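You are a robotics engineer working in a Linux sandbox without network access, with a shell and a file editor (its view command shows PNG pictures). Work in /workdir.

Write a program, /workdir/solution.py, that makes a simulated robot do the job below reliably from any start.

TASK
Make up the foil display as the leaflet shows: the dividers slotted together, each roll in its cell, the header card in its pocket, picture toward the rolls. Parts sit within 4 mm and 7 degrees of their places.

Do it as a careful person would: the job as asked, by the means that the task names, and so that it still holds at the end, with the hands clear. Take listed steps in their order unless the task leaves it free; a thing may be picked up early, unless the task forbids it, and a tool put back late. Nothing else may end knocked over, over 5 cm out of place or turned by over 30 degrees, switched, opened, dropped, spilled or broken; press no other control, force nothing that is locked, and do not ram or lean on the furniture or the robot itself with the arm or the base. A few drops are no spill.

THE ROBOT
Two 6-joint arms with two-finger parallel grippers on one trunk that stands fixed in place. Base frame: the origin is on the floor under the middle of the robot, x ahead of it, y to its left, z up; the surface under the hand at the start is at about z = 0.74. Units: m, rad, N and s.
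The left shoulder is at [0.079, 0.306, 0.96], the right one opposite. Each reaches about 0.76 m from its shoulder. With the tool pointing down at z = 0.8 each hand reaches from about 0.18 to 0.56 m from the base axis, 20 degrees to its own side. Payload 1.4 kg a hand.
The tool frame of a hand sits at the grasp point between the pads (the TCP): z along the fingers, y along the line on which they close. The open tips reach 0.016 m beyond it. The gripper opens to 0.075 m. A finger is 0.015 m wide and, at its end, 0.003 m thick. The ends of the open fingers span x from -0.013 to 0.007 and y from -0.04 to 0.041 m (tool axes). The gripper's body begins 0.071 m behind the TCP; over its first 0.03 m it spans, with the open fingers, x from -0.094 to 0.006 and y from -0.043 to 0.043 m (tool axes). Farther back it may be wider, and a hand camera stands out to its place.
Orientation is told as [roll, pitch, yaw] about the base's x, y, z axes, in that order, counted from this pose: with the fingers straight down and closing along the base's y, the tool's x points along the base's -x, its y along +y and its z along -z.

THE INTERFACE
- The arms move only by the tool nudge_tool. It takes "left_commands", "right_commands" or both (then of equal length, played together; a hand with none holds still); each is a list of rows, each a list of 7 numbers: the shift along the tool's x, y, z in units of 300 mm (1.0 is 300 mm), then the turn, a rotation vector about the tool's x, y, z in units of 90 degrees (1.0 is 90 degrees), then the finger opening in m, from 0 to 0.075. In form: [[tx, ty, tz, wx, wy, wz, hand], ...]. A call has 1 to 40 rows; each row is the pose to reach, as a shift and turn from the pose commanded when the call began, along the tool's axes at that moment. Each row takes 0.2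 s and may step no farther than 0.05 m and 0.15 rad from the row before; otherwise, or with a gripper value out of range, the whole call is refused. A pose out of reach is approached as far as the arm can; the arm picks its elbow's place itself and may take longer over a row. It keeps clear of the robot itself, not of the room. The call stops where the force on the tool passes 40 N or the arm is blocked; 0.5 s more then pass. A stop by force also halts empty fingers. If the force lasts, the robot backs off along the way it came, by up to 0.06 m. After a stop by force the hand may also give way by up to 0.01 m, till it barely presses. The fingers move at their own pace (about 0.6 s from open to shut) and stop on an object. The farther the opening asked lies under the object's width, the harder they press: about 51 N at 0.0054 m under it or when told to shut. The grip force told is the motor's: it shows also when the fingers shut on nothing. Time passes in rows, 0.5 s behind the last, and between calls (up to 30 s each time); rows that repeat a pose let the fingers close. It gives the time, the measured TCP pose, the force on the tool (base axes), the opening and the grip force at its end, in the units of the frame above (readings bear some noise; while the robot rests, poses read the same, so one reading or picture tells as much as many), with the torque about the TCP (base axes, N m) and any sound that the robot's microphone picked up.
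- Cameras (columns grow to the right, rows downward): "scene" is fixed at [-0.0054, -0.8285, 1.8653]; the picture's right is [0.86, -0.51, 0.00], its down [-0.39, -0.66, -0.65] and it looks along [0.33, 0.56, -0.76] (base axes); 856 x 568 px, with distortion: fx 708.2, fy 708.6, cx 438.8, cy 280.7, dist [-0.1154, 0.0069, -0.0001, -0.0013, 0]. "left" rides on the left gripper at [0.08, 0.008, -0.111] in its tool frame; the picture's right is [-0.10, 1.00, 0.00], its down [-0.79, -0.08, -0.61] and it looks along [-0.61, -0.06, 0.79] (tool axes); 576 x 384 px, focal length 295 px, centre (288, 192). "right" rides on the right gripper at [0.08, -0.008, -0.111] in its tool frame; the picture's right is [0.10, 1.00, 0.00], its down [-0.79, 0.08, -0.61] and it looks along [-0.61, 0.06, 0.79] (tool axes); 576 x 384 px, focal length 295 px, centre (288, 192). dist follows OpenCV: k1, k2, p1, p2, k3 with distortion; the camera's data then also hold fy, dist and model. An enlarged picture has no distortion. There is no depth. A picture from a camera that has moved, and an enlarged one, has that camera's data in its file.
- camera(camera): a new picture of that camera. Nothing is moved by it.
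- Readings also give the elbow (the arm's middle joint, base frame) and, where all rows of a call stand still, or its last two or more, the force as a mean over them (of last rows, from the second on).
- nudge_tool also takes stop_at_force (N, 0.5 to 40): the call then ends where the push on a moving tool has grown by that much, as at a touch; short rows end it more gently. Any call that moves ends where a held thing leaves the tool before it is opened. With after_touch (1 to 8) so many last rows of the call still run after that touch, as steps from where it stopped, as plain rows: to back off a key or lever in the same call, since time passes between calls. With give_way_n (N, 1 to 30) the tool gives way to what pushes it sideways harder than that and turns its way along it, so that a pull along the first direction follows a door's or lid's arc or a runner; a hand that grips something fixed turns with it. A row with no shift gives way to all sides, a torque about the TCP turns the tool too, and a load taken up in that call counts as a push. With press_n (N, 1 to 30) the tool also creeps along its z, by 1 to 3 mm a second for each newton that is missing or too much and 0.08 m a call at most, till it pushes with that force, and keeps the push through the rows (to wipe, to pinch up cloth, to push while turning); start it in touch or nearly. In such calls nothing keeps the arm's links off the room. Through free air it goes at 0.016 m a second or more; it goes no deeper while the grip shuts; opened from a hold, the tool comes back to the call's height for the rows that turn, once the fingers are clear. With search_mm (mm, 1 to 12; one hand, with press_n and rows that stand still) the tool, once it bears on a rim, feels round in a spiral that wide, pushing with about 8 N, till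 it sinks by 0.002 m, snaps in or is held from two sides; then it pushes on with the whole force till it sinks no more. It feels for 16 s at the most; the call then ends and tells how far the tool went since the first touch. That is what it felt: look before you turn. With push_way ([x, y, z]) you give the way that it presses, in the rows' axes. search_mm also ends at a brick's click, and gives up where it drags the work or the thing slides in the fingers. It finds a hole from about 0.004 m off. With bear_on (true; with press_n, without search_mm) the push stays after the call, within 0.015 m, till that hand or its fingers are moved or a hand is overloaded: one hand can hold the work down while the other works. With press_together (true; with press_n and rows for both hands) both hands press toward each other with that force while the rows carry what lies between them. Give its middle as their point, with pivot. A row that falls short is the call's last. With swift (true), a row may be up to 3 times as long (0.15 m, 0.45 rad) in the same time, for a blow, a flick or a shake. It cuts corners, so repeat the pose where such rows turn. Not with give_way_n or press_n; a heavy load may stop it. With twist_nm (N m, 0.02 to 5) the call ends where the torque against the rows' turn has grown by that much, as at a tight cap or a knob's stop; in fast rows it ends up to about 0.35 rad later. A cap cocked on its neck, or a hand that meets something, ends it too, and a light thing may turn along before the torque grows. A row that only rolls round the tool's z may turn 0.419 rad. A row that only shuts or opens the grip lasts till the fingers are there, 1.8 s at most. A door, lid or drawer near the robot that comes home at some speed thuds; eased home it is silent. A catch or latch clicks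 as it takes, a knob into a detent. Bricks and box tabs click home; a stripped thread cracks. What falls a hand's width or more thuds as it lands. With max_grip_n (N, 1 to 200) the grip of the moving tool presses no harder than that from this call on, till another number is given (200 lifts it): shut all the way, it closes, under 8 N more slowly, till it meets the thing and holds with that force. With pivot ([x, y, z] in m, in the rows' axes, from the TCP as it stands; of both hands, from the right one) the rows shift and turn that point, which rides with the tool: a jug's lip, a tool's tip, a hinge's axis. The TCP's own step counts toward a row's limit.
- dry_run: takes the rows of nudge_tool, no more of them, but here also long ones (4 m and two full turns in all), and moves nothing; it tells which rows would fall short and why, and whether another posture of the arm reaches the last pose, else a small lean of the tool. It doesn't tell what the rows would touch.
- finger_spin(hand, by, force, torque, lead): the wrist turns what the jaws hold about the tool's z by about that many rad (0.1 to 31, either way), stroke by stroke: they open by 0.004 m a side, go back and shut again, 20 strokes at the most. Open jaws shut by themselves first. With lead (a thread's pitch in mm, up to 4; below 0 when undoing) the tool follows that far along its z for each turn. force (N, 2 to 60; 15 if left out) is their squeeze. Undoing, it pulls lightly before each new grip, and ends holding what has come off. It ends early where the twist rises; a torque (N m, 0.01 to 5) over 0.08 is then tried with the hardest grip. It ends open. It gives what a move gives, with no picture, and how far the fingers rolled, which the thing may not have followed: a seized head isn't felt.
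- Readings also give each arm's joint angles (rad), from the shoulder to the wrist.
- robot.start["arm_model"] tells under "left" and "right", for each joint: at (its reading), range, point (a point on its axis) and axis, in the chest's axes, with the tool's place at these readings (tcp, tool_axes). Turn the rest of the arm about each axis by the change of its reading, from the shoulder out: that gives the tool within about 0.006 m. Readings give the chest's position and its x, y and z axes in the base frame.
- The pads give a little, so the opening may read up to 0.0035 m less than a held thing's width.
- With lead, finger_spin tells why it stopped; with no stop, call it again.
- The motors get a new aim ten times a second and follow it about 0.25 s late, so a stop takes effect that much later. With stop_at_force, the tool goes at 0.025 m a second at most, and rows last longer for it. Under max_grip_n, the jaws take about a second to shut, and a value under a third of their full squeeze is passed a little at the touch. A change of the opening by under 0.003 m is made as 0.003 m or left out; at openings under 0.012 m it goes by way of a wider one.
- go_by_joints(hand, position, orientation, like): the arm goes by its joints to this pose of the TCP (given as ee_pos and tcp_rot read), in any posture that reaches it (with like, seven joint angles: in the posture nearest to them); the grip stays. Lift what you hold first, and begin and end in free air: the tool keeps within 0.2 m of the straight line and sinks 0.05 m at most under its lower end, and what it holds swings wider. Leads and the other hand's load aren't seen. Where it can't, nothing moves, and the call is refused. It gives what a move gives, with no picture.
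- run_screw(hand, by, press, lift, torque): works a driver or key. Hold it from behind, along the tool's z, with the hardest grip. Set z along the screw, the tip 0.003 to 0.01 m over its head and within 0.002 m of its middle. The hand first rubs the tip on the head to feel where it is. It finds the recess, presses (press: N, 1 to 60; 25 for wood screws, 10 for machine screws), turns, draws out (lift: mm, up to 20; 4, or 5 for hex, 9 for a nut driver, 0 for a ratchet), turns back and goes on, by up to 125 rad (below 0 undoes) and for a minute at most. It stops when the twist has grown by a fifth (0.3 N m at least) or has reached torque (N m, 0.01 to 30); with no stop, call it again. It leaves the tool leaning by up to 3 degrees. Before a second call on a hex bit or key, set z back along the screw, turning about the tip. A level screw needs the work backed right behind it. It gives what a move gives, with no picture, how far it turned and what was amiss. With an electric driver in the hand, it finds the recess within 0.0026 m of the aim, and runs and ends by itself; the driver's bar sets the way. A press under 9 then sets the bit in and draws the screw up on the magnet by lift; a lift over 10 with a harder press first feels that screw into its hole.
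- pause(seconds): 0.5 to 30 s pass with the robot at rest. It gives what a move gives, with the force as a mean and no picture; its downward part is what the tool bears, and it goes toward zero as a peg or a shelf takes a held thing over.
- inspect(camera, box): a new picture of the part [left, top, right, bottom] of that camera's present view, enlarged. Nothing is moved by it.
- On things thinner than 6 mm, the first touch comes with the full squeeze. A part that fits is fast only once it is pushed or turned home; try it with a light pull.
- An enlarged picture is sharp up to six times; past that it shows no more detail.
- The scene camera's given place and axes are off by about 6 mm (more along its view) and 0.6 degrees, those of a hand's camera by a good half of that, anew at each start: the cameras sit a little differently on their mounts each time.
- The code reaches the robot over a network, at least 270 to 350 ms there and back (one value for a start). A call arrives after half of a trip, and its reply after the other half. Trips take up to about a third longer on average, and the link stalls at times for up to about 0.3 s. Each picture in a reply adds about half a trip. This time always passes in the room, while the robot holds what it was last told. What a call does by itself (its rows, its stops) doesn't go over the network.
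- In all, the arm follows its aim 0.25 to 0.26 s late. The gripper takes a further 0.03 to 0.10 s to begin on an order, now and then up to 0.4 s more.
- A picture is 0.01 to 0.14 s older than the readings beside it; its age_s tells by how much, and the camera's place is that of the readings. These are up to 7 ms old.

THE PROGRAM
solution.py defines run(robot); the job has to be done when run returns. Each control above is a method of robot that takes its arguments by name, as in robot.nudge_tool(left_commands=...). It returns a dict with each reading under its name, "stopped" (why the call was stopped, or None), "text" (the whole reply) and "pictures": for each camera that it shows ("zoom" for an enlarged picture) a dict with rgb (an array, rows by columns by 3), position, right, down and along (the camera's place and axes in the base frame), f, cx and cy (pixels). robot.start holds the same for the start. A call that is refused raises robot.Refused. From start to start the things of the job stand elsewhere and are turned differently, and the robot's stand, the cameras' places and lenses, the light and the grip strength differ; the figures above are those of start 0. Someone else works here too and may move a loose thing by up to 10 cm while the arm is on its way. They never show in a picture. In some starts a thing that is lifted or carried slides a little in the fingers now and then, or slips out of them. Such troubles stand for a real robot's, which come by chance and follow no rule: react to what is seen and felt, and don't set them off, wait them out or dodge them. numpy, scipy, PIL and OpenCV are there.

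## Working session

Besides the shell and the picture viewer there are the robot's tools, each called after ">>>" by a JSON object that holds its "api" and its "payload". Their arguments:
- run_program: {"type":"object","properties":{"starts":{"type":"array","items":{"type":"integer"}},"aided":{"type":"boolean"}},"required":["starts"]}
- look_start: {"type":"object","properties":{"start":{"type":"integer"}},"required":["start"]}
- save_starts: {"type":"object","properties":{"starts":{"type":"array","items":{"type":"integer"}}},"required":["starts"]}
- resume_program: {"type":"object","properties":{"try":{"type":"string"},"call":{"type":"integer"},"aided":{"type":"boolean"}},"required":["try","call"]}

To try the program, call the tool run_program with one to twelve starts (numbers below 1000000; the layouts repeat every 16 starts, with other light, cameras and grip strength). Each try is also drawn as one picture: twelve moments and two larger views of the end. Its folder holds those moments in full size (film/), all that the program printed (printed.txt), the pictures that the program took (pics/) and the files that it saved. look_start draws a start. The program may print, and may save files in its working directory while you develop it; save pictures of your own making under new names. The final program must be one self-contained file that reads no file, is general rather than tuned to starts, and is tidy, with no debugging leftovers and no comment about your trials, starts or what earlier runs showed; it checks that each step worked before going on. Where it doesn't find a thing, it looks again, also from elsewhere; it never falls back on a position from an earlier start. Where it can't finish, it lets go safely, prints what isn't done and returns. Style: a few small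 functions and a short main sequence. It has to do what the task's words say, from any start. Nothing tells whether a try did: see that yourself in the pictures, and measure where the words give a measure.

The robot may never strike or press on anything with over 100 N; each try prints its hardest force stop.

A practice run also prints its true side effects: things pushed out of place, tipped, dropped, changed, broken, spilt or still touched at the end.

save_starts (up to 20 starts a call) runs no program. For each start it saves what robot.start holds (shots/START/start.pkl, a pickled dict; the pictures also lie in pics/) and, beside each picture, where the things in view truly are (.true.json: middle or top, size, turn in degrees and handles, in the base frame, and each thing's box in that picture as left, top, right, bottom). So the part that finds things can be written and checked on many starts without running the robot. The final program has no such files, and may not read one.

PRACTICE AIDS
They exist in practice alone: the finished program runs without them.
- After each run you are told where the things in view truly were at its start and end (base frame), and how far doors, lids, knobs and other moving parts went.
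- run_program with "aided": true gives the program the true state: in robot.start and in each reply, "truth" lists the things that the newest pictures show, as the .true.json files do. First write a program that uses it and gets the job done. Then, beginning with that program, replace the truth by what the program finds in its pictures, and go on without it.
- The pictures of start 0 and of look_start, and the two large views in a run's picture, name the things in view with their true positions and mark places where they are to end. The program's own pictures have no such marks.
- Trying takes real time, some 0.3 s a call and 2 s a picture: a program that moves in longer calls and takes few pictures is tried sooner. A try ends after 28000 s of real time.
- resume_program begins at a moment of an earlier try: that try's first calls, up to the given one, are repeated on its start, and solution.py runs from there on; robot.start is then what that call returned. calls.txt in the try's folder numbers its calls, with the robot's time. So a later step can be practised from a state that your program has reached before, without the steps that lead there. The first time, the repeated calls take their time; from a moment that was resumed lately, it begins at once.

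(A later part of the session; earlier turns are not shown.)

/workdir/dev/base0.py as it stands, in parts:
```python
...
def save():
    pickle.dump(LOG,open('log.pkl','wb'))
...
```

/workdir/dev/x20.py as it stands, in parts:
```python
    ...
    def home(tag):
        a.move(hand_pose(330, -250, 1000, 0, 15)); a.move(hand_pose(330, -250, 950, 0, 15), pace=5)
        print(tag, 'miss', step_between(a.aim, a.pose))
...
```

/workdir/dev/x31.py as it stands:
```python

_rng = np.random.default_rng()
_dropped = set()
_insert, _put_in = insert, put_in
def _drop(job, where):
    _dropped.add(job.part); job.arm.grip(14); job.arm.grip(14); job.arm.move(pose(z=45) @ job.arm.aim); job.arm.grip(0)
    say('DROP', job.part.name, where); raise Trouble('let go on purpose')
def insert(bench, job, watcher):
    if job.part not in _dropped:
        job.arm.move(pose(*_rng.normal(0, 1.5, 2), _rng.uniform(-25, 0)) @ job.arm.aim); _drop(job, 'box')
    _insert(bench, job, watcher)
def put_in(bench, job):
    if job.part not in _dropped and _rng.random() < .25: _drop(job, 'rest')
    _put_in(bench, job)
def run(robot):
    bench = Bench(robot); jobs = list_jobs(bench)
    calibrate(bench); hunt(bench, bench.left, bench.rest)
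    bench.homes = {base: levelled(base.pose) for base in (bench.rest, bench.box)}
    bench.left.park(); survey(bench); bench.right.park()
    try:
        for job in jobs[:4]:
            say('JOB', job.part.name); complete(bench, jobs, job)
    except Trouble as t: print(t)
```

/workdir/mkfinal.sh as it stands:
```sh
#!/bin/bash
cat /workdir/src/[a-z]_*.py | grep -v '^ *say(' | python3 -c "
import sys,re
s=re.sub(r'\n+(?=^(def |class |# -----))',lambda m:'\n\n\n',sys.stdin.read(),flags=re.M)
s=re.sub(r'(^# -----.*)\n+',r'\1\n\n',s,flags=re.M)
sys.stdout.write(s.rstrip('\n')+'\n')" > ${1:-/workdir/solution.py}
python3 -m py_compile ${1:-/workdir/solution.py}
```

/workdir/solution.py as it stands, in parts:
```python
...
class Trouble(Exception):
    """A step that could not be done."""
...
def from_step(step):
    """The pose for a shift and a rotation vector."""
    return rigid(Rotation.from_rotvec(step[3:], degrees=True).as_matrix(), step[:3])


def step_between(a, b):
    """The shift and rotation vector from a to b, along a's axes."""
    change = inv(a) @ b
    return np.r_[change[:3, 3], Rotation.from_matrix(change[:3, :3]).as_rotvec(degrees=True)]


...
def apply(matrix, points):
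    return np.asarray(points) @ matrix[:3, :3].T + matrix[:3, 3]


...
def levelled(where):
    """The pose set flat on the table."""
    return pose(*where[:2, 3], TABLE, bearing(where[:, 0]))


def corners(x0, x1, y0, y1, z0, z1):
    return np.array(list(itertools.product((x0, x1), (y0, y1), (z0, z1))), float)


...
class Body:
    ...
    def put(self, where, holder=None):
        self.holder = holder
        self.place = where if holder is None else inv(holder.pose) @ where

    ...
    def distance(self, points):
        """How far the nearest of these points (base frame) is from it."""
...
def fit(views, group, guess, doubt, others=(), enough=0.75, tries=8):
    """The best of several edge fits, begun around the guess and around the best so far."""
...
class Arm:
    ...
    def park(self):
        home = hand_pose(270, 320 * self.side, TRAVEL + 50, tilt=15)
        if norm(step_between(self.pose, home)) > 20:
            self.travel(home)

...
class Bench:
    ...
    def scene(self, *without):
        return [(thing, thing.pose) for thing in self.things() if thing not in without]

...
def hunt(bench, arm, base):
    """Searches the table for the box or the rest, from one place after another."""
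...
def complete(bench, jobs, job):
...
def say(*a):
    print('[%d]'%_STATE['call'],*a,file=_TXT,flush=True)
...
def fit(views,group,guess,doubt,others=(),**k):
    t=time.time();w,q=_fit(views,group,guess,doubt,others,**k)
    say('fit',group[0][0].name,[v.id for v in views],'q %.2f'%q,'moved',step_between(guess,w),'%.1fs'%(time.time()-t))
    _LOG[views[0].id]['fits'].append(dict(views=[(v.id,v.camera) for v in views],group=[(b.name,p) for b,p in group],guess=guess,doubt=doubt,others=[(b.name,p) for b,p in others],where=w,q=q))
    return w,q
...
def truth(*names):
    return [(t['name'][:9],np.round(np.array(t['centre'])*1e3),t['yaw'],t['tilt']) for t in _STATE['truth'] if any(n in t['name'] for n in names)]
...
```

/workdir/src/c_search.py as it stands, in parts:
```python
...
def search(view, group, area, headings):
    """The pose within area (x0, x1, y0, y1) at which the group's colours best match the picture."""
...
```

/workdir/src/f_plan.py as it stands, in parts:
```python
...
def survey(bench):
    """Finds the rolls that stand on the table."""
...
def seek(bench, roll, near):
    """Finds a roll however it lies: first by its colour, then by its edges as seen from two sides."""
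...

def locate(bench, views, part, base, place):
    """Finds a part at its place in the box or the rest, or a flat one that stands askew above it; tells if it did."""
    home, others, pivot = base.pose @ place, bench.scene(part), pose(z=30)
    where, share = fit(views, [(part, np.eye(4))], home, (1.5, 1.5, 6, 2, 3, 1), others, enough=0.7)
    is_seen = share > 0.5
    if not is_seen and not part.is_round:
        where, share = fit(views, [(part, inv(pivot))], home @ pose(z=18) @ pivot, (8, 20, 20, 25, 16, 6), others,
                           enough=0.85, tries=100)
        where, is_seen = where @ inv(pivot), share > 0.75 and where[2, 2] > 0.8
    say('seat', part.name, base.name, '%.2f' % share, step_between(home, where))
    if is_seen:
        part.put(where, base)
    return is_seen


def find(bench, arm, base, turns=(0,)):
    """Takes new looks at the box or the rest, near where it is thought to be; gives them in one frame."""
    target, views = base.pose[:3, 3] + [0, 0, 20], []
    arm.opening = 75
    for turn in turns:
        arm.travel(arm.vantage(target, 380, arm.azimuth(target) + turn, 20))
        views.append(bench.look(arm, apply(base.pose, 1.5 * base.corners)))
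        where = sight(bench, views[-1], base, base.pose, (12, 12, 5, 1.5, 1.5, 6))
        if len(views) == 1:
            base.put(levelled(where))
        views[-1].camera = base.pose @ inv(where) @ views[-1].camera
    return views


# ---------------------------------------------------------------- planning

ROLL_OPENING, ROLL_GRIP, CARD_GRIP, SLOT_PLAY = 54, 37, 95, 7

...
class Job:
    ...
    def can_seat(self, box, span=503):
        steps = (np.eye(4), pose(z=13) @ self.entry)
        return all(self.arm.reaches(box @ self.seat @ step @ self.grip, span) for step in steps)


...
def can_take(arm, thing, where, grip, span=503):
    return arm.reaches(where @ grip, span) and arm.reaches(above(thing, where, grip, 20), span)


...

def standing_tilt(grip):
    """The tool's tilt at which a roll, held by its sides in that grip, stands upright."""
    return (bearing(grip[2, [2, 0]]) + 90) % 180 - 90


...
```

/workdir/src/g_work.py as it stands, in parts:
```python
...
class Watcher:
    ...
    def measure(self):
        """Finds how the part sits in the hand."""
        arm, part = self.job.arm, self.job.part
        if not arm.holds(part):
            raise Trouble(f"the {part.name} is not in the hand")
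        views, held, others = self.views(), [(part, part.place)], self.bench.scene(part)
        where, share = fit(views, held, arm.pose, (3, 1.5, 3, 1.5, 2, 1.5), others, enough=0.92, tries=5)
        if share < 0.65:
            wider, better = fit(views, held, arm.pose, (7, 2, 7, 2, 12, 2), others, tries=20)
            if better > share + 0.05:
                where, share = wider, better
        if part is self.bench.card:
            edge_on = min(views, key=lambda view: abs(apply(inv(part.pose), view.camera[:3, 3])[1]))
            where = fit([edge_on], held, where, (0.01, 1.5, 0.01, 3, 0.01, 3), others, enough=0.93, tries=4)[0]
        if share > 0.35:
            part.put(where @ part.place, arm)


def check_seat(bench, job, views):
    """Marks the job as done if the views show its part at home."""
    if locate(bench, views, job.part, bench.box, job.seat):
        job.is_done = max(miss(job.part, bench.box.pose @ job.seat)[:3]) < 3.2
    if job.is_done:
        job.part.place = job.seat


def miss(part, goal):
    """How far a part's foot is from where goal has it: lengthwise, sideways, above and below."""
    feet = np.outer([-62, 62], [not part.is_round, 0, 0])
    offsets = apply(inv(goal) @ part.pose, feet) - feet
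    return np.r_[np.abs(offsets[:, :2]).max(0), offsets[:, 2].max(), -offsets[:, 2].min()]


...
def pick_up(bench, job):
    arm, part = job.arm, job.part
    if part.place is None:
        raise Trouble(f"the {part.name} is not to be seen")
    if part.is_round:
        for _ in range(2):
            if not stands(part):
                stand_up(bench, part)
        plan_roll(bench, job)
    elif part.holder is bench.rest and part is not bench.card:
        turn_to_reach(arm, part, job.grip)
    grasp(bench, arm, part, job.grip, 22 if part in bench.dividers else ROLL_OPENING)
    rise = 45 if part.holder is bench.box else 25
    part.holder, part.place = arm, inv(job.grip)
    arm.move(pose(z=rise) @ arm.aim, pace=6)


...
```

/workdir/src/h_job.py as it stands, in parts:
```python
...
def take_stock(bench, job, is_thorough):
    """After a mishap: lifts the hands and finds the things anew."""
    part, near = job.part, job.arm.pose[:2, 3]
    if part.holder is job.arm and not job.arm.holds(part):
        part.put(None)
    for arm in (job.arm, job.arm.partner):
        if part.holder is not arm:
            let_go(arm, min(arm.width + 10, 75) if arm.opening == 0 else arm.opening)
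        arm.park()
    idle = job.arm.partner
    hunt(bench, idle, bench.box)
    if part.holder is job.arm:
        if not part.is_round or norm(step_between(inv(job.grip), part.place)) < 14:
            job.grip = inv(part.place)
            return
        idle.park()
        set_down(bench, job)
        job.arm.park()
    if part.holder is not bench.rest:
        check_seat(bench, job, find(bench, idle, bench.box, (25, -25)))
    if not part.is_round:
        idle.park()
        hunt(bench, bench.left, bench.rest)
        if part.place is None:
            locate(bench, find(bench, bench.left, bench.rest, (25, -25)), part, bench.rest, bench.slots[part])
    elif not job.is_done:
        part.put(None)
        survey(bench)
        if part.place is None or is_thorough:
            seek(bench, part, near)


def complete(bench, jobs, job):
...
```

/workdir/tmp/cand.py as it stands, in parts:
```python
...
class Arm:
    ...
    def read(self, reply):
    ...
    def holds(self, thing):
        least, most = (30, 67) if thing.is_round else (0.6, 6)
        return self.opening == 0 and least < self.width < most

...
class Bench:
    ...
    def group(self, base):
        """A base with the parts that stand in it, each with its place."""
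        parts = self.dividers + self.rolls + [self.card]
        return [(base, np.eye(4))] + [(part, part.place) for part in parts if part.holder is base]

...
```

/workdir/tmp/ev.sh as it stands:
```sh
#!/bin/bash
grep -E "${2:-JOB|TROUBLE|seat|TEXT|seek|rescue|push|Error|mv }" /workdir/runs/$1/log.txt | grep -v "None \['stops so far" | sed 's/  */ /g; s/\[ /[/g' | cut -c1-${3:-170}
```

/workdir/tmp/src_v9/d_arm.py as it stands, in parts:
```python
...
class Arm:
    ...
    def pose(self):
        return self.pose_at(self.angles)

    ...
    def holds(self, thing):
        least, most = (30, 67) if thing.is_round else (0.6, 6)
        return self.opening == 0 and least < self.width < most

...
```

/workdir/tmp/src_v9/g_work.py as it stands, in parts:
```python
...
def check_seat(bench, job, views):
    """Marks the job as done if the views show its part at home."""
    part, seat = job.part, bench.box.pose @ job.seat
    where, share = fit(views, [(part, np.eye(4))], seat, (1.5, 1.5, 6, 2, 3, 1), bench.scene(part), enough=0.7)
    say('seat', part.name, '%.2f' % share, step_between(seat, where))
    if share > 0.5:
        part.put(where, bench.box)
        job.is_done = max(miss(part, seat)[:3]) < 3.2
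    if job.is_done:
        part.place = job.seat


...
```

```bash
cd /workdir && cp tmp/final_v1.py solution.py; for r in runs/062*; do echo == $r; tmp/ev.sh $(basename $r) "DROP|TROUBLE|seat|Error|STUCK" 120 | grep -v purpose; done
```

```text
== runs/062_start26
[116] DROP divider 1 box
[133] seat divider 1 box 0.87 [6.3 -0.3 16.8 -0.1 -15.3 -0.4]
[170] seat divider 1 box 0.58 [-0.4 -0.6 0.2 -0.2 -0. -0.1]
[182] DROP divider 2 rest
[199] seat divider 2 box 0.86 [-1.3 40.7 2. 0. 0.8 0.5]
[239] seat divider 2 box 0.80 [-0.1 -1.1 0.4 -0.9 -0.1 0. ]
[257] DROP divider 3 box
[275] seat divider 3 box 0.91 [-12.8 1.2 28.4 17.2 26.7 -1.8]
[286] TROUBLE the left hand is held up
[304] seat divider 3 box 0.91 [-12.8 1.2 28.4 17.2 26.7 -1.8]
[315] TROUBLE the left hand is held up
[333] seat divider 3 box 0.91 [-12.7 1.2 28.4 17.3 26.7 -1.8]
[344] TROUBLE the left hand is held up
[362] seat divider 3 box 0.92 [-12.8 1.3 28.4 17.4 26.7 -1.8]
[373] TROUBLE the left hand is held up
[391] seat divider 3 box 0.92 [-12.7 1.2 28.4 17.3 26.7 -1.8]
[402] TROUBLE the left hand is held up
== runs/062_start27
[128] DROP divider 1 box
[145] seat divider 1 box 0.90 [7. -0.1 17.4 -2.5 -15.4 1. ]
[182] seat divider 1 box 0.75 [-0. -0.5 0.2 0.2 -0.1 0. ]
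[200] DROP divider 2 box
[260] STUCK [2.2 11.5 25.2]
[281] TROUBLE the divider 2 does not go in
[296] TROUBLE the left hand is held up
[311] TROUBLE the left hand is held up
[326] TROUBLE the left hand is held up
[341] TROUBLE the left hand is held up
== runs/062_start29
[90] TROUBLE the box is not where it was
[139] DROP divider 1 box
[156] seat divider 1 box 0.86 [6.4 -4.6 17.1 -6.2 -15.1 -1. ]
[199] seat divider 1 box 0.77 [-0.1 -0.6 0.1 -0.2 -0.2 -0.1]
[217] DROP divider 2 box
[234] seat divider 2 box 0.62 [2.8 13.6 -2.4 21.8 -1.5 0.4]
[245] seat divider 2 rest 0.98 [-0. 45.3 0.5 0.2 0.8 0.5]
[267] STUCK [-4.6 -2.7 3.8]
[283] STUCK [-3.8 -2.4 3.9]
[293] STUCK [-2.7 -2.8 6.3]
[294] TROUBLE the divider 2 does not go in
[329] STUCK [-3.3 -2.8 0.7]
[345] STUCK [-4. -2.7 13.9]
[364] STUCK [-3.3 -3.2 12.2]
[365] TROUBLE the divider 2 does not go in
[409] STUCK [-4.1 -2.6 3.5]
[419] STUCK [-1.5 -1.8 9.9]
[429] STUCK [-1.5 -3.7 11.4]
[430] TROUBLE the divider 2 does not go in
[459] STUCK [-1.4 -3.4 11.8]
[472] STUCK [-4.2 -1.7 6.1]
[482] STUCK [-1.2 -3. 11. ]
[483] TROUBLE the divider 2 does not go in
[530] STUCK [-4. -0.7 10.6]
[543] STUCK [-0.4 -0.3 6.6]
[559] STUCK [-2.4 0.9 6.7]
[560] TROUBLE the divider 2 does not go in
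```

```bash
cd /workdir && awk -F'[][]' '$2>=196 && $2<=297' runs/062_start27/log.txt | grep -E "DROP|lead|TEXT|mv |STUCK|TROUBLE|fit div" | sed 's/  */ /g; s/\[ /[/g' | cut -c1-150 | awk 'NR<=12 || NR%3==0' | head -42; echo; awk -F'[][]' '$2>=275 && $2<=286' runs/062_start26/log.txt | grep -E "HIND|TEXT|mv " | cut -c1-220 | tail -3
```

```text
[200] DROP divider 2 box
[200] TROUBLE let go on purpose
[217] fit divider 2 [48, 49] q 0.40 moved [-0.2 0.4 -0.4 0.1 -0.8 -0.1] 0.9s
[217] fit divider 2 [48, 49] q 0.44 moved [-1.2 0.2 -2.3 -0.2 0.7 0.4] 1.8s
[217] lead divider 2 54 [0.4 4. -2.1 -0.2 0.4 0.1] grip [0.5 0.4 0.5 -0.1 -0.8 0. ] F 0.8
[220] fit divider 2 [50, 51] q 0.38 moved [1.6 0.2 0.1 0.2 0.3 0.4] 0.4s
[220] fit divider 2 [50, 51] q 0.45 moved [-3. 1.3 -0. 0.2 2.5 1.5] 1.7s
[220] lead divider 2 54 [0.7 3. 2.1 0.4 2.4 -1.6] grip [1.9 1.7 1.3 0.2 1.7 -1.5] F 1.0
[223] fit divider 2 [52, 53] q 0.44 moved [-2. -0.2 -0.9 0.4 -0. -0.9] 0.4s
[223] fit divider 2 [52, 53] q 0.51 moved [-3.1 -0.1 -2.8 0.2 2. -0.9] 1.9s
[223] lead divider 2 54 [2.1 -1.4 3.7 -0.2 2.1 -0. ] grip [2.7 1.4 4.7 -0.4 3.8 -0.7] F 1.7
[226] fit divider 2 [54, 55] q 0.31 moved [-0.4 -0.3 -1.7 0.4 -0.4 -0.3] 0.4s
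[229] fit divider 2 [56, 57] q 0.40 moved [-0.3 -0.5 -0.4 0.3 -0.3 -0.4] 0.3s
[232] fit divider 2 [58, 59] q 0.30 moved [-1.4 -0.5 -1. -0.1 -0.4 -0.7] 0.3s
[235] fit divider 2 [60, 61] q 0.42 moved [-0.8 -0.5 -0.3 -0.1 0. -0.5] 0.3s
[238] fit divider 2 [62, 63] q 0.41 moved [-0.4 0.4 -2.2 -0. -1.1 -0.4] 0.3s
[241] fit divider 2 [64, 65] q 0.43 moved [-1.6 0.6 -1.6 -0.3 -1.6 -0.6] 0.3s
[244] fit divider 2 [66, 67] q 0.21 moved [-0.1 0.6 -2.9 -0. -1. -0.3] 0.4s
[247] fit divider 2 [68, 69] q 0.30 moved [-2.5 0.7 -1.6 -0.4 -1.5 -0.4] 0.3s
[250] fit divider 2 [70, 71] q 0.29 moved [0.5 0. -1.4 -0. -0.5 -0.1] 0.3s
[253] fit divider 2 [72, 73] q 0.52 moved [-1.1 0.4 -1.6 -0.2 -0.5 -0.2] 0.3s
[256] fit divider 2 [74, 75] q 0.74 moved [2.8 -0.7 1.6 0.7 2.4 0.8] 0.3s
[258] mv l 17 to [413.7 73.6 783.8] miss [9.6 1.9 23.2] dj [-1.1 -2.3 1.5 -5. -0.1 4.2] span 248 F [-0.8 0.4 0.7] w 0.8 j [18.5 37. 135.7 -45.3 46.7 -
[260] lead divider 2 22 [7. 12.3 25.9 -0.3 2.5 2.9] grip [2.2 2. 6.7 -0.5 49.3 -2.4] F 0.7
[263] mv l 12 to [410.2 76. 812.1] miss [4.8 2.8 11. ] dj [-0.4 -2.2 0.5 0.4 1.7 2.7] span 227 F [-1.2 1.4 1.4] w 0.8 j [15.8 37.3 140.9 -62.1 40.3 -1
[265] lead divider 2 54 [5.3 7.7 7.8 -1.5 5.4 2.4] grip [1.2 2.3 0.1 -0.5 55.9 -2.3] F 1.4
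[269] fit divider 2 [80, 81] q 0.09 moved [0.8 -0.1 0.1 0.1 0.3 0. ] 0.3s
[270] TEXT stopped in row 6 (left hand): the force on the tool passed its limit at 58 N (the readings are from after the stop); the commanded pose is 
[273] mv l 19 to [409.5 81.1 821.5] miss [9.5 6.4 24.9] dj [-0.7 -6.8 1.3 4.8 3.4 3.6] span 219 F [-0.9 0.9 1.8] w 0.8 j [13.2 46.1 142.8 -87. 35.8 -7
[275] lead divider 2 54 [-1.5 13.8 25.4 -2.3 -0.5 4.7] grip [-9.8 1.9 -1.6 -0.4 59.5 -2.4] F 1.8
[279] fit divider 2 [84, 85] q 0.08 moved [-1. 0.2 -0.8 -0.1 -0.1 0.1] 0.4s
[280] TEXT stopped in row 4 (left hand): the force on the tool passed its limit at 50 N (the readings are from after the stop); the commanded pose is 
[295] TEXT stopped in row 22 (left hand): the force on the tool passed its limit at 57 N (the readings are from after the stop); the commanded pose is

[284] HIND left 3 [ 325.6  211.8 1031.6] [440.3 -51.1 889. ] left hand would fall short: row 8, 9, 10, 11, 12, 13, 14 (row 8: joint 4 at its end (1 is at the shoulder); short by 0.026 m and 0.07 rad; no clear po
[285] TEXT None ['left hand out of reach, approached as far as the arm can: row 7 (row 7: joint 4 at its end (1 is at the shoulder); short by 0.02 m and 0.052 rad)']
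[286]   mv l 15 to [440.3 -51.1 889. ] miss [-43.5 109.3  60.9] dj [ -4.4 -31.   36.3 -20.5   5.  -22.3] span 604 F [-0.4  0.6  0.4] w 22.1 j [ 38.7  75.5  12.8 107.1  88.6  60.4]
```

```bash
cd /workdir && python3 -c "
from PIL import Image
im=Image.open('runs/062_start27/film.png');im.crop((0,600,1280,1000)).save('tmp/a.png')"
```

```text
(no output)
```

View /workdir/tmp/a.png

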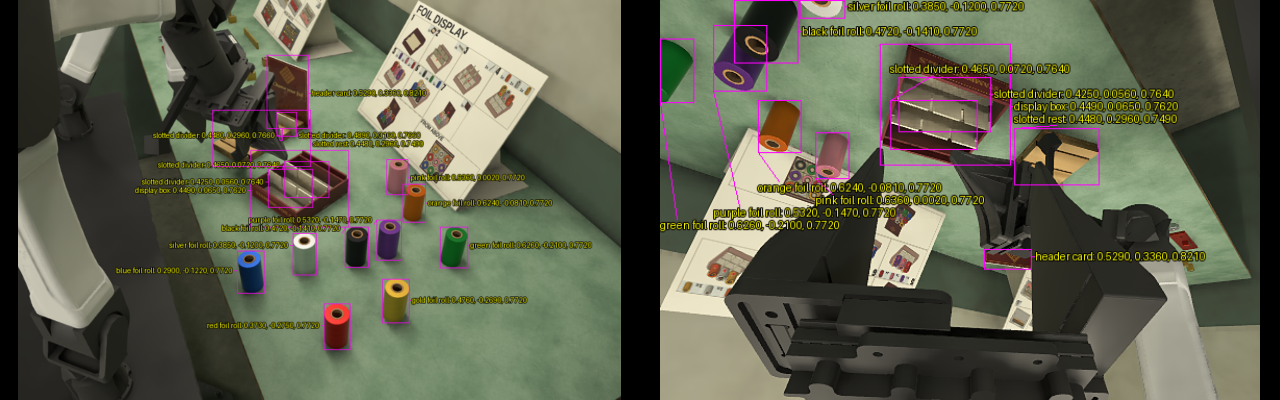

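```bash
cd /workdir && python3 - <<'EOF'
import glob,re,numpy as np
W=[];Q={'divider':[],'header':[],'roll':[]};G={'divider':[],'header':[],'roll':[]}
for f in sorted(glob.glob('runs/04[4-7]*/log.txt')+glob.glob('runs/05[1-5]*/log.txt')):
    L=open(f).read().split('\n')
    w=[float(m.group(1)) for l in L if (m:=re.search(r'grasped (?:divider \d|header card) w ([\d.-]+)',l))]
    if w: W.append((min(w),max(w)))
    q=[]
    for l in L:
        m=re.search(r'\] fit (divider \d|header card|\w+ roll) \[\d+, \d+\] q ([\d.]+)',l)
        if m: q.append(float(m.group(2)))
        elif ' lead ' in l and q:
            k='roll' if 'roll' in l else l.split()[2];Q[k].append(max(q));q=[]
            g=np.array(re.search(r'grip \[(.*?)\]',l).group(1).split(),float);G[k].append([np.linalg.norm(g[:3]),np.linalg.norm(g[3:])])
        elif 'fit box' not in l and 'fit header' not in l: q=[]
print(sorted(W)[:8],sorted(W)[-4:])
for k in Q: print(k,len(Q[k]),np.percentile(Q[k],[0,.2,1,3,10,50]).round(2),'grip',np.percentile(G[k],[50,99,99.8,100],axis=0).round(1).T)
EOF
grep -h "grasped" runs/062*/log.txt | cut -c1-40 | tr '\n' ';'
```

```text
[(1.8, 2.3), (1.8, 2.3), (1.8, 2.4), (1.9, 2.2), (1.9, 2.2), (1.9, 2.2), (1.9, 2.2), (1.9, 2.2)] [(2.2, 2.2), (2.3, 2.3), (2.4, 2.4), (2.4, 2.4)]
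divider 978 [0.   0.   0.   0.72 0.77 0.87] grip [[ 1.7  7.1  7.5  7.5]
 [ 0.7  5.5 12.5 12.6]]
header 599 [0.65 0.67 0.73 0.79 0.85 0.92] grip [[ 8.5 43.6 43.9 44.1]
 [ 1.8 20.5 20.7 20.8]]
roll 1850 [0.5  0.56 0.59 0.64 0.69 0.82] grip [[ 2.4 12.1 13.  20.7]
 [ 0.6 11.1 12.6 27.6]]
[75] grasped divider 1 w 2.1 [ 0.8 -1.3 ;[90] grasped box w 3.8 [ 0.4  0.1  1.5 -;[105] grasped divider 1 w 2.1 [ 0.2 -0.9;[145] grasped divider 1 w 2.1 [ 0.7 -1.1;[177] grasped divider 2 w 2.1 [-0.  -0.7;[211] grasped divider 2 w 2.1 [-0.9 -0.1;[246] grasped divider 3 w 2.1 [-1.2  0.3;[87] grasped divider 1 w 1.9 [-0.6 -0.1 ;[102] grasped box w 3.8 [ 0.7 -0.4  1.5 ;[117] grasped divider 1 w 1.9 [-0.6 -0.1;[157] grasped divider 1 w 1.9 [-2.8  0.9;[189] grasped divider 2 w 1.9 [-1.2  0.4;[78] grasped divider 1 w 2.1 [-1.4 -0.5 ;[113] grasped box w 3.6 [ 0.3  0.   2.1 ;[128] grasped divider 1 w 1.9 [-0.6 -0.1;[168] grasped divider 1 w 2.1 [-0.6  0.6;[206] grasped divider 2 w 2.1 [-0.1 -0.4;[252] grasped divider 2 w 2.1 [-0.4  0.3;[381] grasped box w 3.6 [ 1.1 -0.2  2.  ;[499] grasped box w 3.6 [-0.6  1.2  1.  ;
```

```bash
cd /workdir && grep -l -E "fit divider . \[[0-9]+, [0-9]+\] q 0\.[0-2]" runs/04[4-7]*/log.txt runs/05[1-5]*/log.txt; cp tmp/src_v9/g_work.py tmp/src_v9/h_job.py src/ && python3 - <<'EOF'
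def sub(f,a,b):
    s=open(f).read();assert s.count(a)==1,(f,a,s.count(a));open(f,'w').write(s.replace(a,b))
s=open('src/f_plan.py').read()
a=s.index('def locate(');b=s.index('def find(')
s=s[:a]+s[b:]
s=s.replace('''

# ---------------------------------------------------------------- planning''','''

def seek_upright(bench, part, seat):
    """Finds a fallen flat part that still stands, however askew, near its seat in the box or its slot in the rest."""
    options, top = [], pose(z=part.corners[-1, 2] - 2)
    for base, place in ((bench.box, seat), (bench.rest, bench.slots[part])):
        hunt(bench, bench.left, base)
        views, others = find(bench, bench.left, base, (0, 30, -30)), bench.scene()
        flats = [body for body, _ in others if body in bench.slots]
        for step in np.random.default_rng(0).normal([0, 0, 15, 0, 0, 0], [5, 10, 12, 14, 10, 3], (40, 6)):
            where, share = fit(views, [(part, inv(top))], base.pose @ place @ from_step(step) @ top,
                               (6, 10, 10, 12, 8, 4), others, enough=0.9, tries=2)
            if where[2, 2] > 0.75 and all(flat.distance([where[:3, 3]]) > 4 for flat in flats):
                options.append((share, where @ inv(top), base))
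                say('   upright', base.name, '%.2f' % share, step_between(base.pose @ place, where @ inv(top)))
    share, where, base = max(options, key=lambda option: option[0], default=(0, None, None))
    say('seek upright', part.name, base and base.name, '%.2f' % share, base and apply(where, part.middle), base and step_between(bench.box.pose @ seat, where)[3:], [t for t in truth('divider') if t[1][2] not in (764, 766)])
    if share > 0.6:
        part.put(where, base)


# ---------------------------------------------------------------- planning''')
s=s.replace('''def standing_tilt(''','''def plan_flat(bench, job):
    """Turns the job's grip about the fingertips till the hand reaches both the flat part and its seat."""
    grip = job.grip
    for turn in (0, 8, -8, 16, -16, 24):
        job.grip = grip @ pose(z=16, pitch=turn) @ pose(z=-16)
        if can_take(job.arm, job.part, job.part.pose, job.grip, 508) and job.can_seat(levelled(bench.box.pose), 508):
            return
    job.grip = grip
    raise Trouble(f"the {job.part.name} is out of reach")


def standing_tilt(''')
open('src/f_plan.py','w').write(s)
sub('src/d_arm.py','else (0.6, 6)','else (1.3, 6)')
sub('src/g_work.py','''        if share > 0.35:
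            part.put(where @ part.place, arm)
''','''        if share < 0.35:
            raise Trouble(f"the {part.name} is not to be seen in the hand")
        part.put(where @ part.place, arm)
''')
sub('src/g_work.py','''    elif part.holder is bench.rest and part is not bench.card:
''','''    elif part.holder is bench.box:
        plan_flat(bench, job)
    elif part is not bench.card:
''')
sub('src/g_work.py','''    rise = 45 if part.holder is bench.box else 25
''','''    rise = 45 if part.holder is bench.box else 25
''')
sub('src/h_job.py','''        hunt(bench, bench.left, bench.rest)
    elif not job.is_done:
        part.put(None)
        survey(bench)
    if part.place is None or part.holder is None and is_thorough:
        seek(bench, part, near)
''','''        hunt(bench, bench.left, bench.rest)
        if part.place is None or is_thorough and not job.is_done:
            part.put(None)
            seek_upright(bench, part, job.seat)
    elif not job.is_done:
        part.put(None)
        survey(bench)
        if part.place is None or is_thorough:
            seek(bench, part, near)
''')
EOF
grep -c seek_upright src/f_plan.py; ./mk.sh dev/x31.py && (cd tmp && python3 -c "import runpy;runpy.run_path('../solution.py');print('loads')")
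```

```text
runs/044_start30/log.txt
runs/044_start39/log.txt
runs/044_start42/log.txt
runs/044_start57/log.txt
runs/045_start54/log.txt
runs/045_start55/log.txt
runs/045_start62/log.txt
runs/047_start54/log.txt
runs/047_start70/log.txt
runs/047_start73/log.txt
runs/051_start54/log.txt
runs/051_start57/log.txt
runs/051_start62/log.txt
runs/051_start70/log.txt
runs/051_start73/log.txt
runs/051_start78/log.txt
1
loads
```

```bash
cd /workdir && grep -h -A2 -E "fit divider . \[[0-9]+, [0-9]+\] q 0\.[0-2]" runs/051_start5*/log.txt runs/044_start39/log.txt | sed 's/  */ /g; s/\[ /[/g' | cut -c1-130 | head -24; grep -h -E "fit divider . \[[0-9]+, [0-9]+\] q 0\.[0-2]" runs/04[4-7]*/log.txt runs/05[1-5]*/log.txt | awk '{print $4,$8}' | sort | uniq -c
```

```text
[183] fit divider 2 [54, 55] q 0.00 moved [0. 0. -0. 0. -0. 0.] 0.1s
[183] fit divider 2 [54, 55] q 0.00 moved [0. 0. -0. 0. -0. 0.] 0.3s
[183] lead divider 2 -1 [-0.6 0. 1. -0.1 0.3 0.3] grip [1.7 -0. -0.5 0.1 -0.5 0. ] F 4.4
[186] fit box [56] q 0.93 moved [1.3 0.6 1.8 0.1 -0.3 -0. ] 0.1s
--
[267] fit divider 2 [99, 100] q 0.00 moved [0. 0. 0. 0. -0. 0.] 0.1s
[267] fit divider 2 [99, 100] q 0.00 moved [0. 0. 0. 0. -0. 0.] 0.4s
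[267] lead divider 2 -1 [-0.3 -0.6 1.5 -0.2 0.4 0.2] grip [-0.9 -0.2 1.1 -0.3 -0.4 0.2] F 5.5
[270] fit box [101] q 0.89 moved [1.2 -0.4 0.5 0.1 -0.3 0. ] 0.2s
--
[139] fit divider 2 [55, 56] q 0.00 moved [0. -0. 0. -0. 0. -0.] 0.1s
[139] fit divider 2 [55, 56] q 0.00 moved [0. -0. 0. -0. 0. -0.] 0.3s
[139] lead divider 2 -1 [0.2 -0.6 1.6 -0.3 0.4 0.2] grip [1. -0.4 -0.2 -0.4 -0. 0. ] F 4.2
[142] fit box [57] q 0.90 moved [1.5 -0.3 1.6 -0.1 -0.3 0. ] 0.1s
     32 2 0.00
      1 3 0.29
```

```bash
cd /workdir && python3 - <<'EOF'
def sub(f,a,b):
    s=open(f).read();assert s.count(a)==1,(f,a,s.count(a));open(f,'w').write(s.replace(a,b))
sub('src/g_work.py','''        if share < 0.35:
            raise Trouble(f"the {part.name} is not to be seen in the hand")
        part.put(where @ part.place, arm)
''','''        if share > 0.35:
            part.put(where @ part.place, arm)
''')
sub('dev/x31.py',"say('DROP', job.part.name, where)","say('DROP', job.part.name, where, 'w %.1f' % job.arm.width)")
sub('dev/x31.py',"""        for job in jobs[:4]:
            say('JOB', job.part.name); complete(bench, jobs, job)
    except Trouble as t: print(t)""","""        for job in jobs[:4]:
            say('JOB', job.part.name); complete(bench, jobs, job)
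    except Trouble as t: print(t)
    bench.left.park()""")
EOF
./mk.sh dev/x31.py && (cd tmp && python3 -c "import runpy;runpy.run_path('../solution.py');print('loads')")
```

```text
loads
```

>>> {"api": "run_program", "payload": {"starts": [26,27,29], "aided": true}}

```text
start 26: the program ran to its end; ended at 663 s after 336 calls; force stops 0; side effects: none; picture: runs/063_start26/film.png
truly, at the start (base frame, m): display box middle [0.528, -0.066, 0.762], turned -111.0 degrees; slotted divider middle [0.44, 0.171, 0.766], turned -68.0 degrees; slotted divider middle [0.482, 0.188, 0.766], turned -68.0 degrees; slotted divider middle [0.523, 0.205, 0.766], turned -68.0 degrees; slotted divider middle [0.565, 0.222, 0.766], turned -68.0 degrees; header card middle [0.604, 0.238, 0.821], turned -68.0 degrees; gold foil roll middle [0.471, -0.374, 0.772], turned -63.0 degrees; silver foil roll middle [0.296, -0.11, 0.772], turned -81.0 degrees; orange foil roll middle [0.59, -0.272, 0.772], turned -84.0 degrees; red foil roll middle [0.351, -0.363, 0.772], turned -92.0 degrees; pink foil roll middle [0.54, -0.196, 0.772], turned -93.0 degrees; purple foil roll middle [0.534, -0.265, 0.772], turned -97.0 degrees; blue foil roll middle [0.357, -0.199, 0.772], turned -98.0 degrees; green foil roll middle [0.435, -0.287, 0.772], turned -74.0 degrees; black foil roll middle [0.461, -0.195, 0.772], turned -98.0 degrees; small letter t block middle [0.37, 0.49, 0.752], turned -98.0 degrees
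truly, at the end (base frame, m): display box middle [0.435, -0.018, 0.762], turned -60.0 degrees; slotted divider middle [0.469, 0.002, 0.77], turned -60.0 degrees; slotted divider middle [0.426, 0.165, 0.766], turned -68.0 degrees; slotted divider middle [0.468, 0.182, 0.766], turned -68.0 degrees; slotted divider middle [0.51, 0.199, 0.766], turned -68.0 degrees; header card middle [0.547, 0.214, 0.821], turned -68.0 degrees; gold foil roll middle [0.471, -0.374, 0.772], turned -63.0 degrees; silver foil roll middle [0.296, -0.11, 0.772], turned -81.0 degrees; orange foil roll middle [0.59, -0.272, 0.772], turned -84.0 degrees; red foil roll middle [0.351, -0.363, 0.772], turned -92.0 degrees; pink foil roll middle [0.54, -0.196, 0.772], turned -93.0 degrees; purple foil roll middle [0.534, -0.265, 0.772], turned -97.0 degrees; blue foil roll middle [0.357, -0.199, 0.772], turned -98.0 degrees; green foil roll middle [0.435, -0.287, 0.772], turned -74.0 degrees; black foil roll middle [0.461, -0.195, 0.772], turned -98.0 degrees; small letter t block middle [0.37, 0.49, 0.752], turned -98.0 degrees
Trying again: let go on purpose.
Trying again: the divider 1 is not to be seen.
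Trying again: the divider 1 is not to be seen.
Trying again: the divider 1 is not to be seen.
Trying again: the fingers do not get round the divider 1.
Trying again: the fingers do not get round the divider 1.
the divider 1 could not be put in

start 27: the program ran to its end; ended at 1153 s after 591 calls; force stops 0; side effects: none; picture: runs/063_start27/film.png
truly, at the start (base frame, m): display box middle [0.51, 0.069, 0.762], turned -102.0 degrees; slotted divider middle [0.412, 0.279, 0.766], turned -63.0 degrees; slotted divider middle [0.452, 0.299, 0.766], turned -63.0 degrees; slotted divider middle [0.492, 0.32, 0.766], turned -63.0 degrees; slotted divider middle [0.532, 0.34, 0.766], turned -63.0 degrees; header card middle [0.57, 0.36, 0.821], turned -63.0 degrees; gold foil roll middle [0.476, -0.269, 0.772], turned -88.0 degrees; silver foil roll middle [0.385, -0.12, 0.772], turned -70.0 degrees; orange foil roll middle [0.624, -0.081, 0.772], turned -70.0 degrees; red foil roll middle [0.373, -0.275, 0.772], turned -86.0 degrees; pink foil roll middle [0.636, 0.002, 0.772], turned -96.0 degrees; purple foil roll middle [0.532, -0.147, 0.772], turned -79.0 degrees; blue foil roll middle [0.29, -0.122, 0.772], turned -96.0 degrees; green foil roll middle [0.626, -0.21, 0.772], turned -55.0 degrees; black foil roll middle [0.472, -0.141, 0.772], turned -85.0 degrees; slotted rest middle [0.492, 0.32, 0.749], turned -63.0 degrees
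truly, at the end (base frame, m): display box middle [0.448, 0.061, 0.762], turned -68.0 degrees; slotted divider middle [0.464, 0.068, 0.764], turned -68.0 degrees; slotted divider middle [0.424, 0.052, 0.764], turned -68.0 degrees; slotted divider middle [0.451, 0.041, 0.764], turned 22.0 degrees; slotted divider middle [0.509, 0.326, 0.759], turned -64.0 degrees; header card middle [0.532, 0.337, 0.821], turned -64.0 degrees; gold foil roll middle [0.476, -0.269, 0.772], turned -88.0 degrees; silver foil roll middle [0.385, -0.12, 0.772], turned -70.0 degrees; orange foil roll middle [0.624, -0.081, 0.772], turned -70.0 degrees; red foil roll middle [0.373, -0.275, 0.772], turned -86.0 degrees; pink foil roll middle [0.636, 0.002, 0.772], turned -96.0 degrees; purple foil roll middle [0.532, -0.147, 0.772], turned -79.0 degrees; blue foil roll middle [0.29, -0.122, 0.772], turned -96.0 degrees; green foil roll middle [0.626, -0.21, 0.772], turned -55.0 degrees; black foil roll middle [0.472, -0.141, 0.772], turned -85.0 degrees; slotted rest middle [0.451, 0.297, 0.749], turned -64.0 degrees
Trying again: let go on purpose.
Trying again: let go on purpose.
Trying again: let go on purpose.
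Trying again: let go on purpose.
Trying again: the divider 4 is not to be seen.
Trying again: the divider 4 is not to be seen.
Trying again: the divider 4 is not to be seen.
Trying again: the divider 4 is not to be seen.
Trying again: the divider 4 is not to be seen.
the divider 4 could not be put in

start 29: the program ran to its end; ended at 887 s after 439 calls; force stops 0; side effects: none; picture: runs/063_start29/film.png
truly, at the start (base frame, m): display box middle [0.513, -0.01, 0.762], turned -119.0 degrees; slotted divider middle [0.446, 0.204, 0.766], turned -86.0 degrees; slotted divider middle [0.491, 0.207, 0.766], turned -86.0 degrees; slotted divider middle [0.536, 0.21, 0.766], turned -86.0 degrees; slotted divider middle [0.58, 0.213, 0.766], turned -86.0 degrees; header card middle [0.623, 0.216, 0.821], turned -86.0 degrees; gold foil roll middle [0.536, -0.339, 0.772], turned -91.0 degrees; silver foil roll middle [0.405, -0.149, 0.772], turned -120.0 degrees; orange foil roll middle [0.687, -0.249, 0.772], turned -120.0 degrees; red foil roll middle [0.438, -0.306, 0.772], turned -109.0 degrees; pink foil roll middle [0.618, -0.208, 0.772], turned -63.0 degrees; purple foil roll middle [0.543, -0.224, 0.772], turned -89.0 degrees; blue foil roll middle [0.336, -0.135, 0.772], turned -67.0 degrees; green foil roll middle [0.619, -0.3, 0.772], turned -119.0 degrees; black foil roll middle [0.54, -0.168, 0.772], turned -95.0 degrees; small letter t block middle [0.42, 0.54, 0.752], turned -98.0 degrees
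truly, at the end (base frame, m): display box middle [0.43, 0.035, 0.762], turned -75.0 degrees; slotted divider middle [0.447, 0.04, 0.764], turned -75.0 degrees; slotted divider middle [0.405, 0.029, 0.764], turned -75.0 degrees; slotted divider middle [0.428, 0.012, 0.788], turned 15.0 degrees; slotted divider middle [0.42, 0.055, 0.764], turned 15.0 degrees; header card middle [0.538, 0.21, 0.821], turned -87.0 degrees; gold foil roll middle [0.536, -0.339, 0.772], turned -91.0 degrees; silver foil roll middle [0.405, -0.149, 0.772], turned -120.0 degrees; orange foil roll middle [0.687, -0.249, 0.772], turned -120.0 degrees; red foil roll middle [0.438, -0.306, 0.772], turned -109.0 degrees; pink foil roll middle [0.618, -0.208, 0.772], turned -63.0 degrees; purple foil roll middle [0.543, -0.224, 0.772], turned -89.0 degrees; blue foil roll middle [0.336, -0.135, 0.772], turned -67.0 degrees; green foil roll middle [0.619, -0.3, 0.772], turned -119.0 degrees; black foil roll middle [0.54, -0.168, 0.772], turned -95.0 degrees; slotted rest middle [0.447, 0.205, 0.749], turned -87.0 degrees
Trying again: let go on purpose.
Trying again: let go on purpose.
Trying again: let go on purpose.
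Trying again: let go on purpose.
```

```bash
cd /workdir && cp tmp/final_v1.py solution.py; for r in runs/063*; do echo == $r; tmp/ev.sh $(basename $r) "DROP|TROUBLE|seat|Error|seek" 150 | grep -v purpose; done
```

```text
== runs/063_start26
[116] DROP divider 1 box w 0.0
[133] seat divider 1 0.37 [-0. -0.3 -4.6 0.4 0.3 -0.1]
[162] seek upright divider 1 box 0.56 [448.4 -8.7 756.2] [-5.1 0.3 -0.5] [('slotted d', array([466., 2., 776.]), -60.0, 90)]
[162] TROUBLE the divider 1 is not to be seen
[179] seat divider 1 0.43 [-0.3 -0.2 -4.8 0.3 0.1 -0.1]
[208] seek upright divider 1 box 0.55 [446.2 -13.7 756.8] [-16.9 1.5 0.2] [('slotted d', array([466., 2., 776.]), -60.0, 90)]
[208] TROUBLE the divider 1 is not to be seen
[225] seat divider 1 0.41 [0.3 -0.2 -4.7 0.3 0.7 0.1]
[254] seek upright divider 1 box 0.55 [445.7 -14.8 757. ] [-17.1 1.4 0.2] [('slotted d', array([466., 2., 776.]), -60.0, 90)]
[254] TROUBLE the divider 1 is not to be seen
[271] seat divider 1 0.39 [-0.5 -0.3 -4.6 0.4 0.1 -0.2]
[300] seek upright divider 1 box 0.61 [473. -0.5 763.9] [-40.6 1.3 0.6] [('slotted d', array([466., 2., 776.]), -60.0, 90)]
[306] TROUBLE the fingers do not get round the divider 1
[323] seat divider 1 0.37 [0.1 0.7 5.7 0.8 -1.8 0.3]
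[334] TROUBLE the fingers do not get round the divider 1
== runs/063_start27
[128] DROP divider 1 box w 0.0
[145] seat divider 1 0.21 [-0.3 0.1 0.3 -0.4 -1.2 0.1]
[174] seek upright divider 1 box 0.90 [460.6 74.8 780.2] [-0.8 -15.5 0.3] [('slotted d', array([459., 73., 780.]), -66.0, 16)]
[206] seat divider 1 0.75 [-0.2 -0.6 0.2 -0. -0.2 0. ]
[224] DROP divider 2 box w 0.8
[241] seat divider 2 0.17 [-0.1 -0.1 0.3 0.1 0.1 0. ]
[270] seek upright divider 2 box 0.81 [420.6 61.8 786.2] [-2.1 -8. -1.9] [('slotted d', array([419., 60., 786.]), -69.0, 8)]
[305] seat divider 2 0.52 [-0.1 -0.6 0.6 0.3 0.2 0. ]
[323] DROP divider 3 box w 0.0
[341] seat divider 3 0.67 [-0.1 -0.1 0.4 0.2 -0.2 0.3]
[359] DROP divider 4 rest w 0.8
[376] seat divider 4 0.35 [-0. -0. -2.2 -0.2 0.3 -0.1]
[405] seek upright divider 4 rest 0.56 [504.6 328.8 755. ] [-26.7 25.4 -82.1] [('slotted d', array([509., 326., 759.]), -64.0, 90)]
[405] TROUBLE the divider 4 is not to be seen
[422] seat divider 4 0.32 [-0.3 0.1 -1. -0.3 -0.3 0.2]
[451] seek upright divider 4 rest 0.55 [504.9 329. 754.9] [-27.5 26.3 -82. ] [('slotted d', array([509., 326., 759.]), -64.0, 90)]
[451] TROUBLE the divider 4 is not to be seen
[468] seat divider 4 0.33 [-0.1 0.2 -1.7 -0.4 0.9 0.1]
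[497] seek upright divider 4 rest 0.55 [504.6 329.6 755.1] [-26.6 25.6 -81.8] [('slotted d', array([509., 326., 759.]), -64.0, 90)]
[497] TROUBLE the divider 4 is not to be seen
[514] seat divider 4 0.34 [-0.1 0.3 -2.1 -0.4 -0.3 0.4]
[543] seek upright divider 4 rest 0.52 [505.5 328.1 754.3] [-27.6 26.3 -82.2] [('slotted d', array([509., 326., 759.]), -64.0, 90)]
[543] TROUBLE the divider 4 is not to be seen
[560] seat divider 4 0.27 [-0.3 0.3 1.6 -0.1 0.1 0. ]
[589] seek upright divider 4 rest 0.53 [505.4 329.7 754.2] [-27.7 26.2 -81.9] [('slotted d', array([509., 326., 759.]), -64.0, 90)]
[589] TROUBLE the divider 4 is not to be seen
== runs/063_start29
[113] DROP divider 1 rest w 0.0
[130] seat divider 1 0.43 [-0.4 0.1 1.3 -0.2 -0.2 -0.1]
[159] seek upright divider 1 rest 0.81 [347.3 202.5 765.7] [-0.8 0.1 -12.5] []
[194] seat divider 1 0.83 [-0.1 -0.7 -0. -0.9 -0.3 -0.2]
[212] DROP divider 2 box w 0.0
[229] seat divider 2 0.26 [-0.5 0.4 4.8 0.2 -0.7 -0.1]
[258] seek upright divider 2 box 0.87 [401.3 28.8 780.2] [-3.1 -15.2 -0.6] [('slotted d', array([402., 27., 780.]), -74.0, 16)]
[302] seat divider 2 0.82 [-0.2 -0.7 0. -0.6 -0.3 0.1]
[320] DROP divider 3 box w 0.0
[337] seat divider 3 0.65 [-0.2 -0.1 -1.9 -1. 0.2 0.8]
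[355] DROP divider 4 rest w 0.0
[372] seat divider 4 0.24 [-0.1 -0.5 -0.6 0.5 0.3 -0.1]
[401] seek upright divider 4 rest 0.89 [488.1 213.9 766.5] [0.1 -0.3 -102.2] [('slotted d', array([425., 12., 788.]), 16.0, 171)]
[437] seat divider 4 0.86 [-0.3 0.1 0.4 -0.9 0.1 0.4]
```

```bash
cd /workdir && cmp solution.py tmp/final_v1.py; python3 - <<'EOF'
def sub(f,a,b):
    s=open(f).read();assert s.count(a)==1,(f,a,s.count(a));open(f,'w').write(s.replace(a,b))
sub('src/f_plan.py',"(0, 30, -30)), bench.scene()\n","(0, 30, -30)), bench.scene(part)\n")
sub('src/f_plan.py',"""    if share > 0.6:
        part.put(where, base)""","""    if share > 0.7:
        part.put(where, base)""")
sub('src/g_work.py','''def check_seat(bench, job, views):
    """Marks the job as done if the views show its part at home."""
''','''def judge(bench, job):
    """Marks the job as done if its part was last seen at home."""
    job.is_done = job.part.holder is bench.box and max(miss(job.part, bench.box.pose @ job.seat)[:3]) < 3.2
    if job.is_done:
        job.part.place = job.seat


def check_seat(bench, job, views):
    """Looks in the views for the job's part at its seat."""
''')
sub('src/g_work.py','''        job.is_done = max(miss(part, seat)[:3]) < 3.2
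    if job.is_done:
        part.place = job.seat
''','''        judge(bench, job)
''')
sub('src/h_job.py','''    if part.holder is job.arm and not job.arm.holds(part):
        part.put(None)
''','''    has_fallen = part.holder is job.arm and not job.arm.holds(part)
    if has_fallen:
        part.put(None)
''')
sub('src/h_job.py','''        if part.place is None or is_thorough and not job.is_done:
            part.put(None)
            seek_upright(bench, part, job.seat)
''','''        if has_fallen or part.place is None or is_thorough and not job.is_done:
            seek_upright(bench, part, job.seat)
            judge(bench, job)
''')
sub('dev/x31.py',"_rng.random() < .25","_rng.random() < .1")
EOF
./mkfinal.sh tmp/cand.py && diff tmp/final_v1.py tmp/cand.py | grep -v "roll" | grep '^[<>]' | cut -c1-125 | tail -62; ./mk.sh dev/x31.py && (cd tmp && python3 -c "import runpy;runpy.run_path('../solution.py');print('loads')")
```

```text
<     """Finds a part however it lies: first by its colour, then by its edges as seen from two sides."""
<     part.put(None)
<         for spot in stray_spots(view, stray_colour(view, part, bench.scene())):
<                 colours = [stray_colour(view, part, bench.scene()) for view in views]
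<                 where, share = max((fit(views, [(part, pose(*-part.middle))], guess @ pose(*part.middle),
<                                     for guess in stray_poses(views, colours, part, spot)), key=lambda result: result[1])
<                     return part.put(where @ pose(*-part.middle))
> def seek_upright(bench, part, seat):
>     """Finds a fallen flat part that still stands, however askew, near its seat in the box or its slot in the rest."""
>     options, top = [], pose(z=part.corners[-1, 2] - 2)
>     for base, place in ((bench.box, seat), (bench.rest, bench.slots[part])):
>         hunt(bench, bench.left, base)
>         views, others = find(bench, bench.left, base, (0, 30, -30)), bench.scene(part)
>         flats = [body for body, _ in others if body in bench.slots]
>         for step in np.random.default_rng(0).normal([0, 0, 15, 0, 0, 0], [5, 10, 12, 14, 10, 3], (40, 6)):
>             where, share = fit(views, [(part, inv(top))], base.pose @ place @ from_step(step) @ top,
>                                (6, 10, 10, 12, 8, 4), others, enough=0.9, tries=2)
>             if where[2, 2] > 0.75 and all(flat.distance([where[:3, 3]]) > 4 for flat in flats):
>                 options.append((share, where @ inv(top), base))
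>     share, where, base = max(options, key=lambda option: option[0], default=(0, None, None))
>     if share > 0.7:
>         part.put(where, base)
> 
> 
> def plan_flat(bench, job):
>     """Turns the job's grip about the fingertips till the hand reaches both the flat part and its seat."""
>     grip = job.grip
>     for turn in (0, 8, -8, 16, -16, 24):
>         job.grip = grip @ pose(z=16, pitch=turn) @ pose(z=-16)
>         if can_take(job.arm, job.part, job.part.pose, job.grip, 508) and job.can_seat(levelled(bench.box.pose), 508):
>             return
>     job.grip = grip
>     raise Trouble(f"the {job.part.name} is out of reach")
> 
> 
> def judge(bench, job):
>     """Marks the job as done if its part was last seen at home."""
>     job.is_done = job.part.holder is bench.box and max(miss(job.part, bench.box.pose @ job.seat)[:3]) < 3.2
>     if job.is_done:
>         job.part.place = job.seat
> 
> 
<     """Marks the job as done if the views show its part at home."""
>     """Looks in the views for the job's part at its seat."""
<         job.is_done = max(miss(part, seat)[:3]) < 3.2
<     if job.is_done:
<         part.place = job.seat
>         judge(bench, job)
<     elif part.holder is bench.rest and part is not bench.card:
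>     elif part.holder is bench.box:
>         plan_flat(bench, job)
>     elif part is not bench.card:
<     if part.holder is job.arm and not job.arm.holds(part):
>     has_fallen = part.holder is job.arm and not job.arm.holds(part)
>     if has_fallen:
>         if has_fallen or part.place is None or is_thorough and not job.is_done:
>             seek_upright(bench, part, job.seat)
>             judge(bench, job)
<     if part.place is None or part.holder is None and is_thorough:
<         seek(bench, part, near)
>         if part.place is None or is_thorough:
>             seek(bench, part, near)
loads
```

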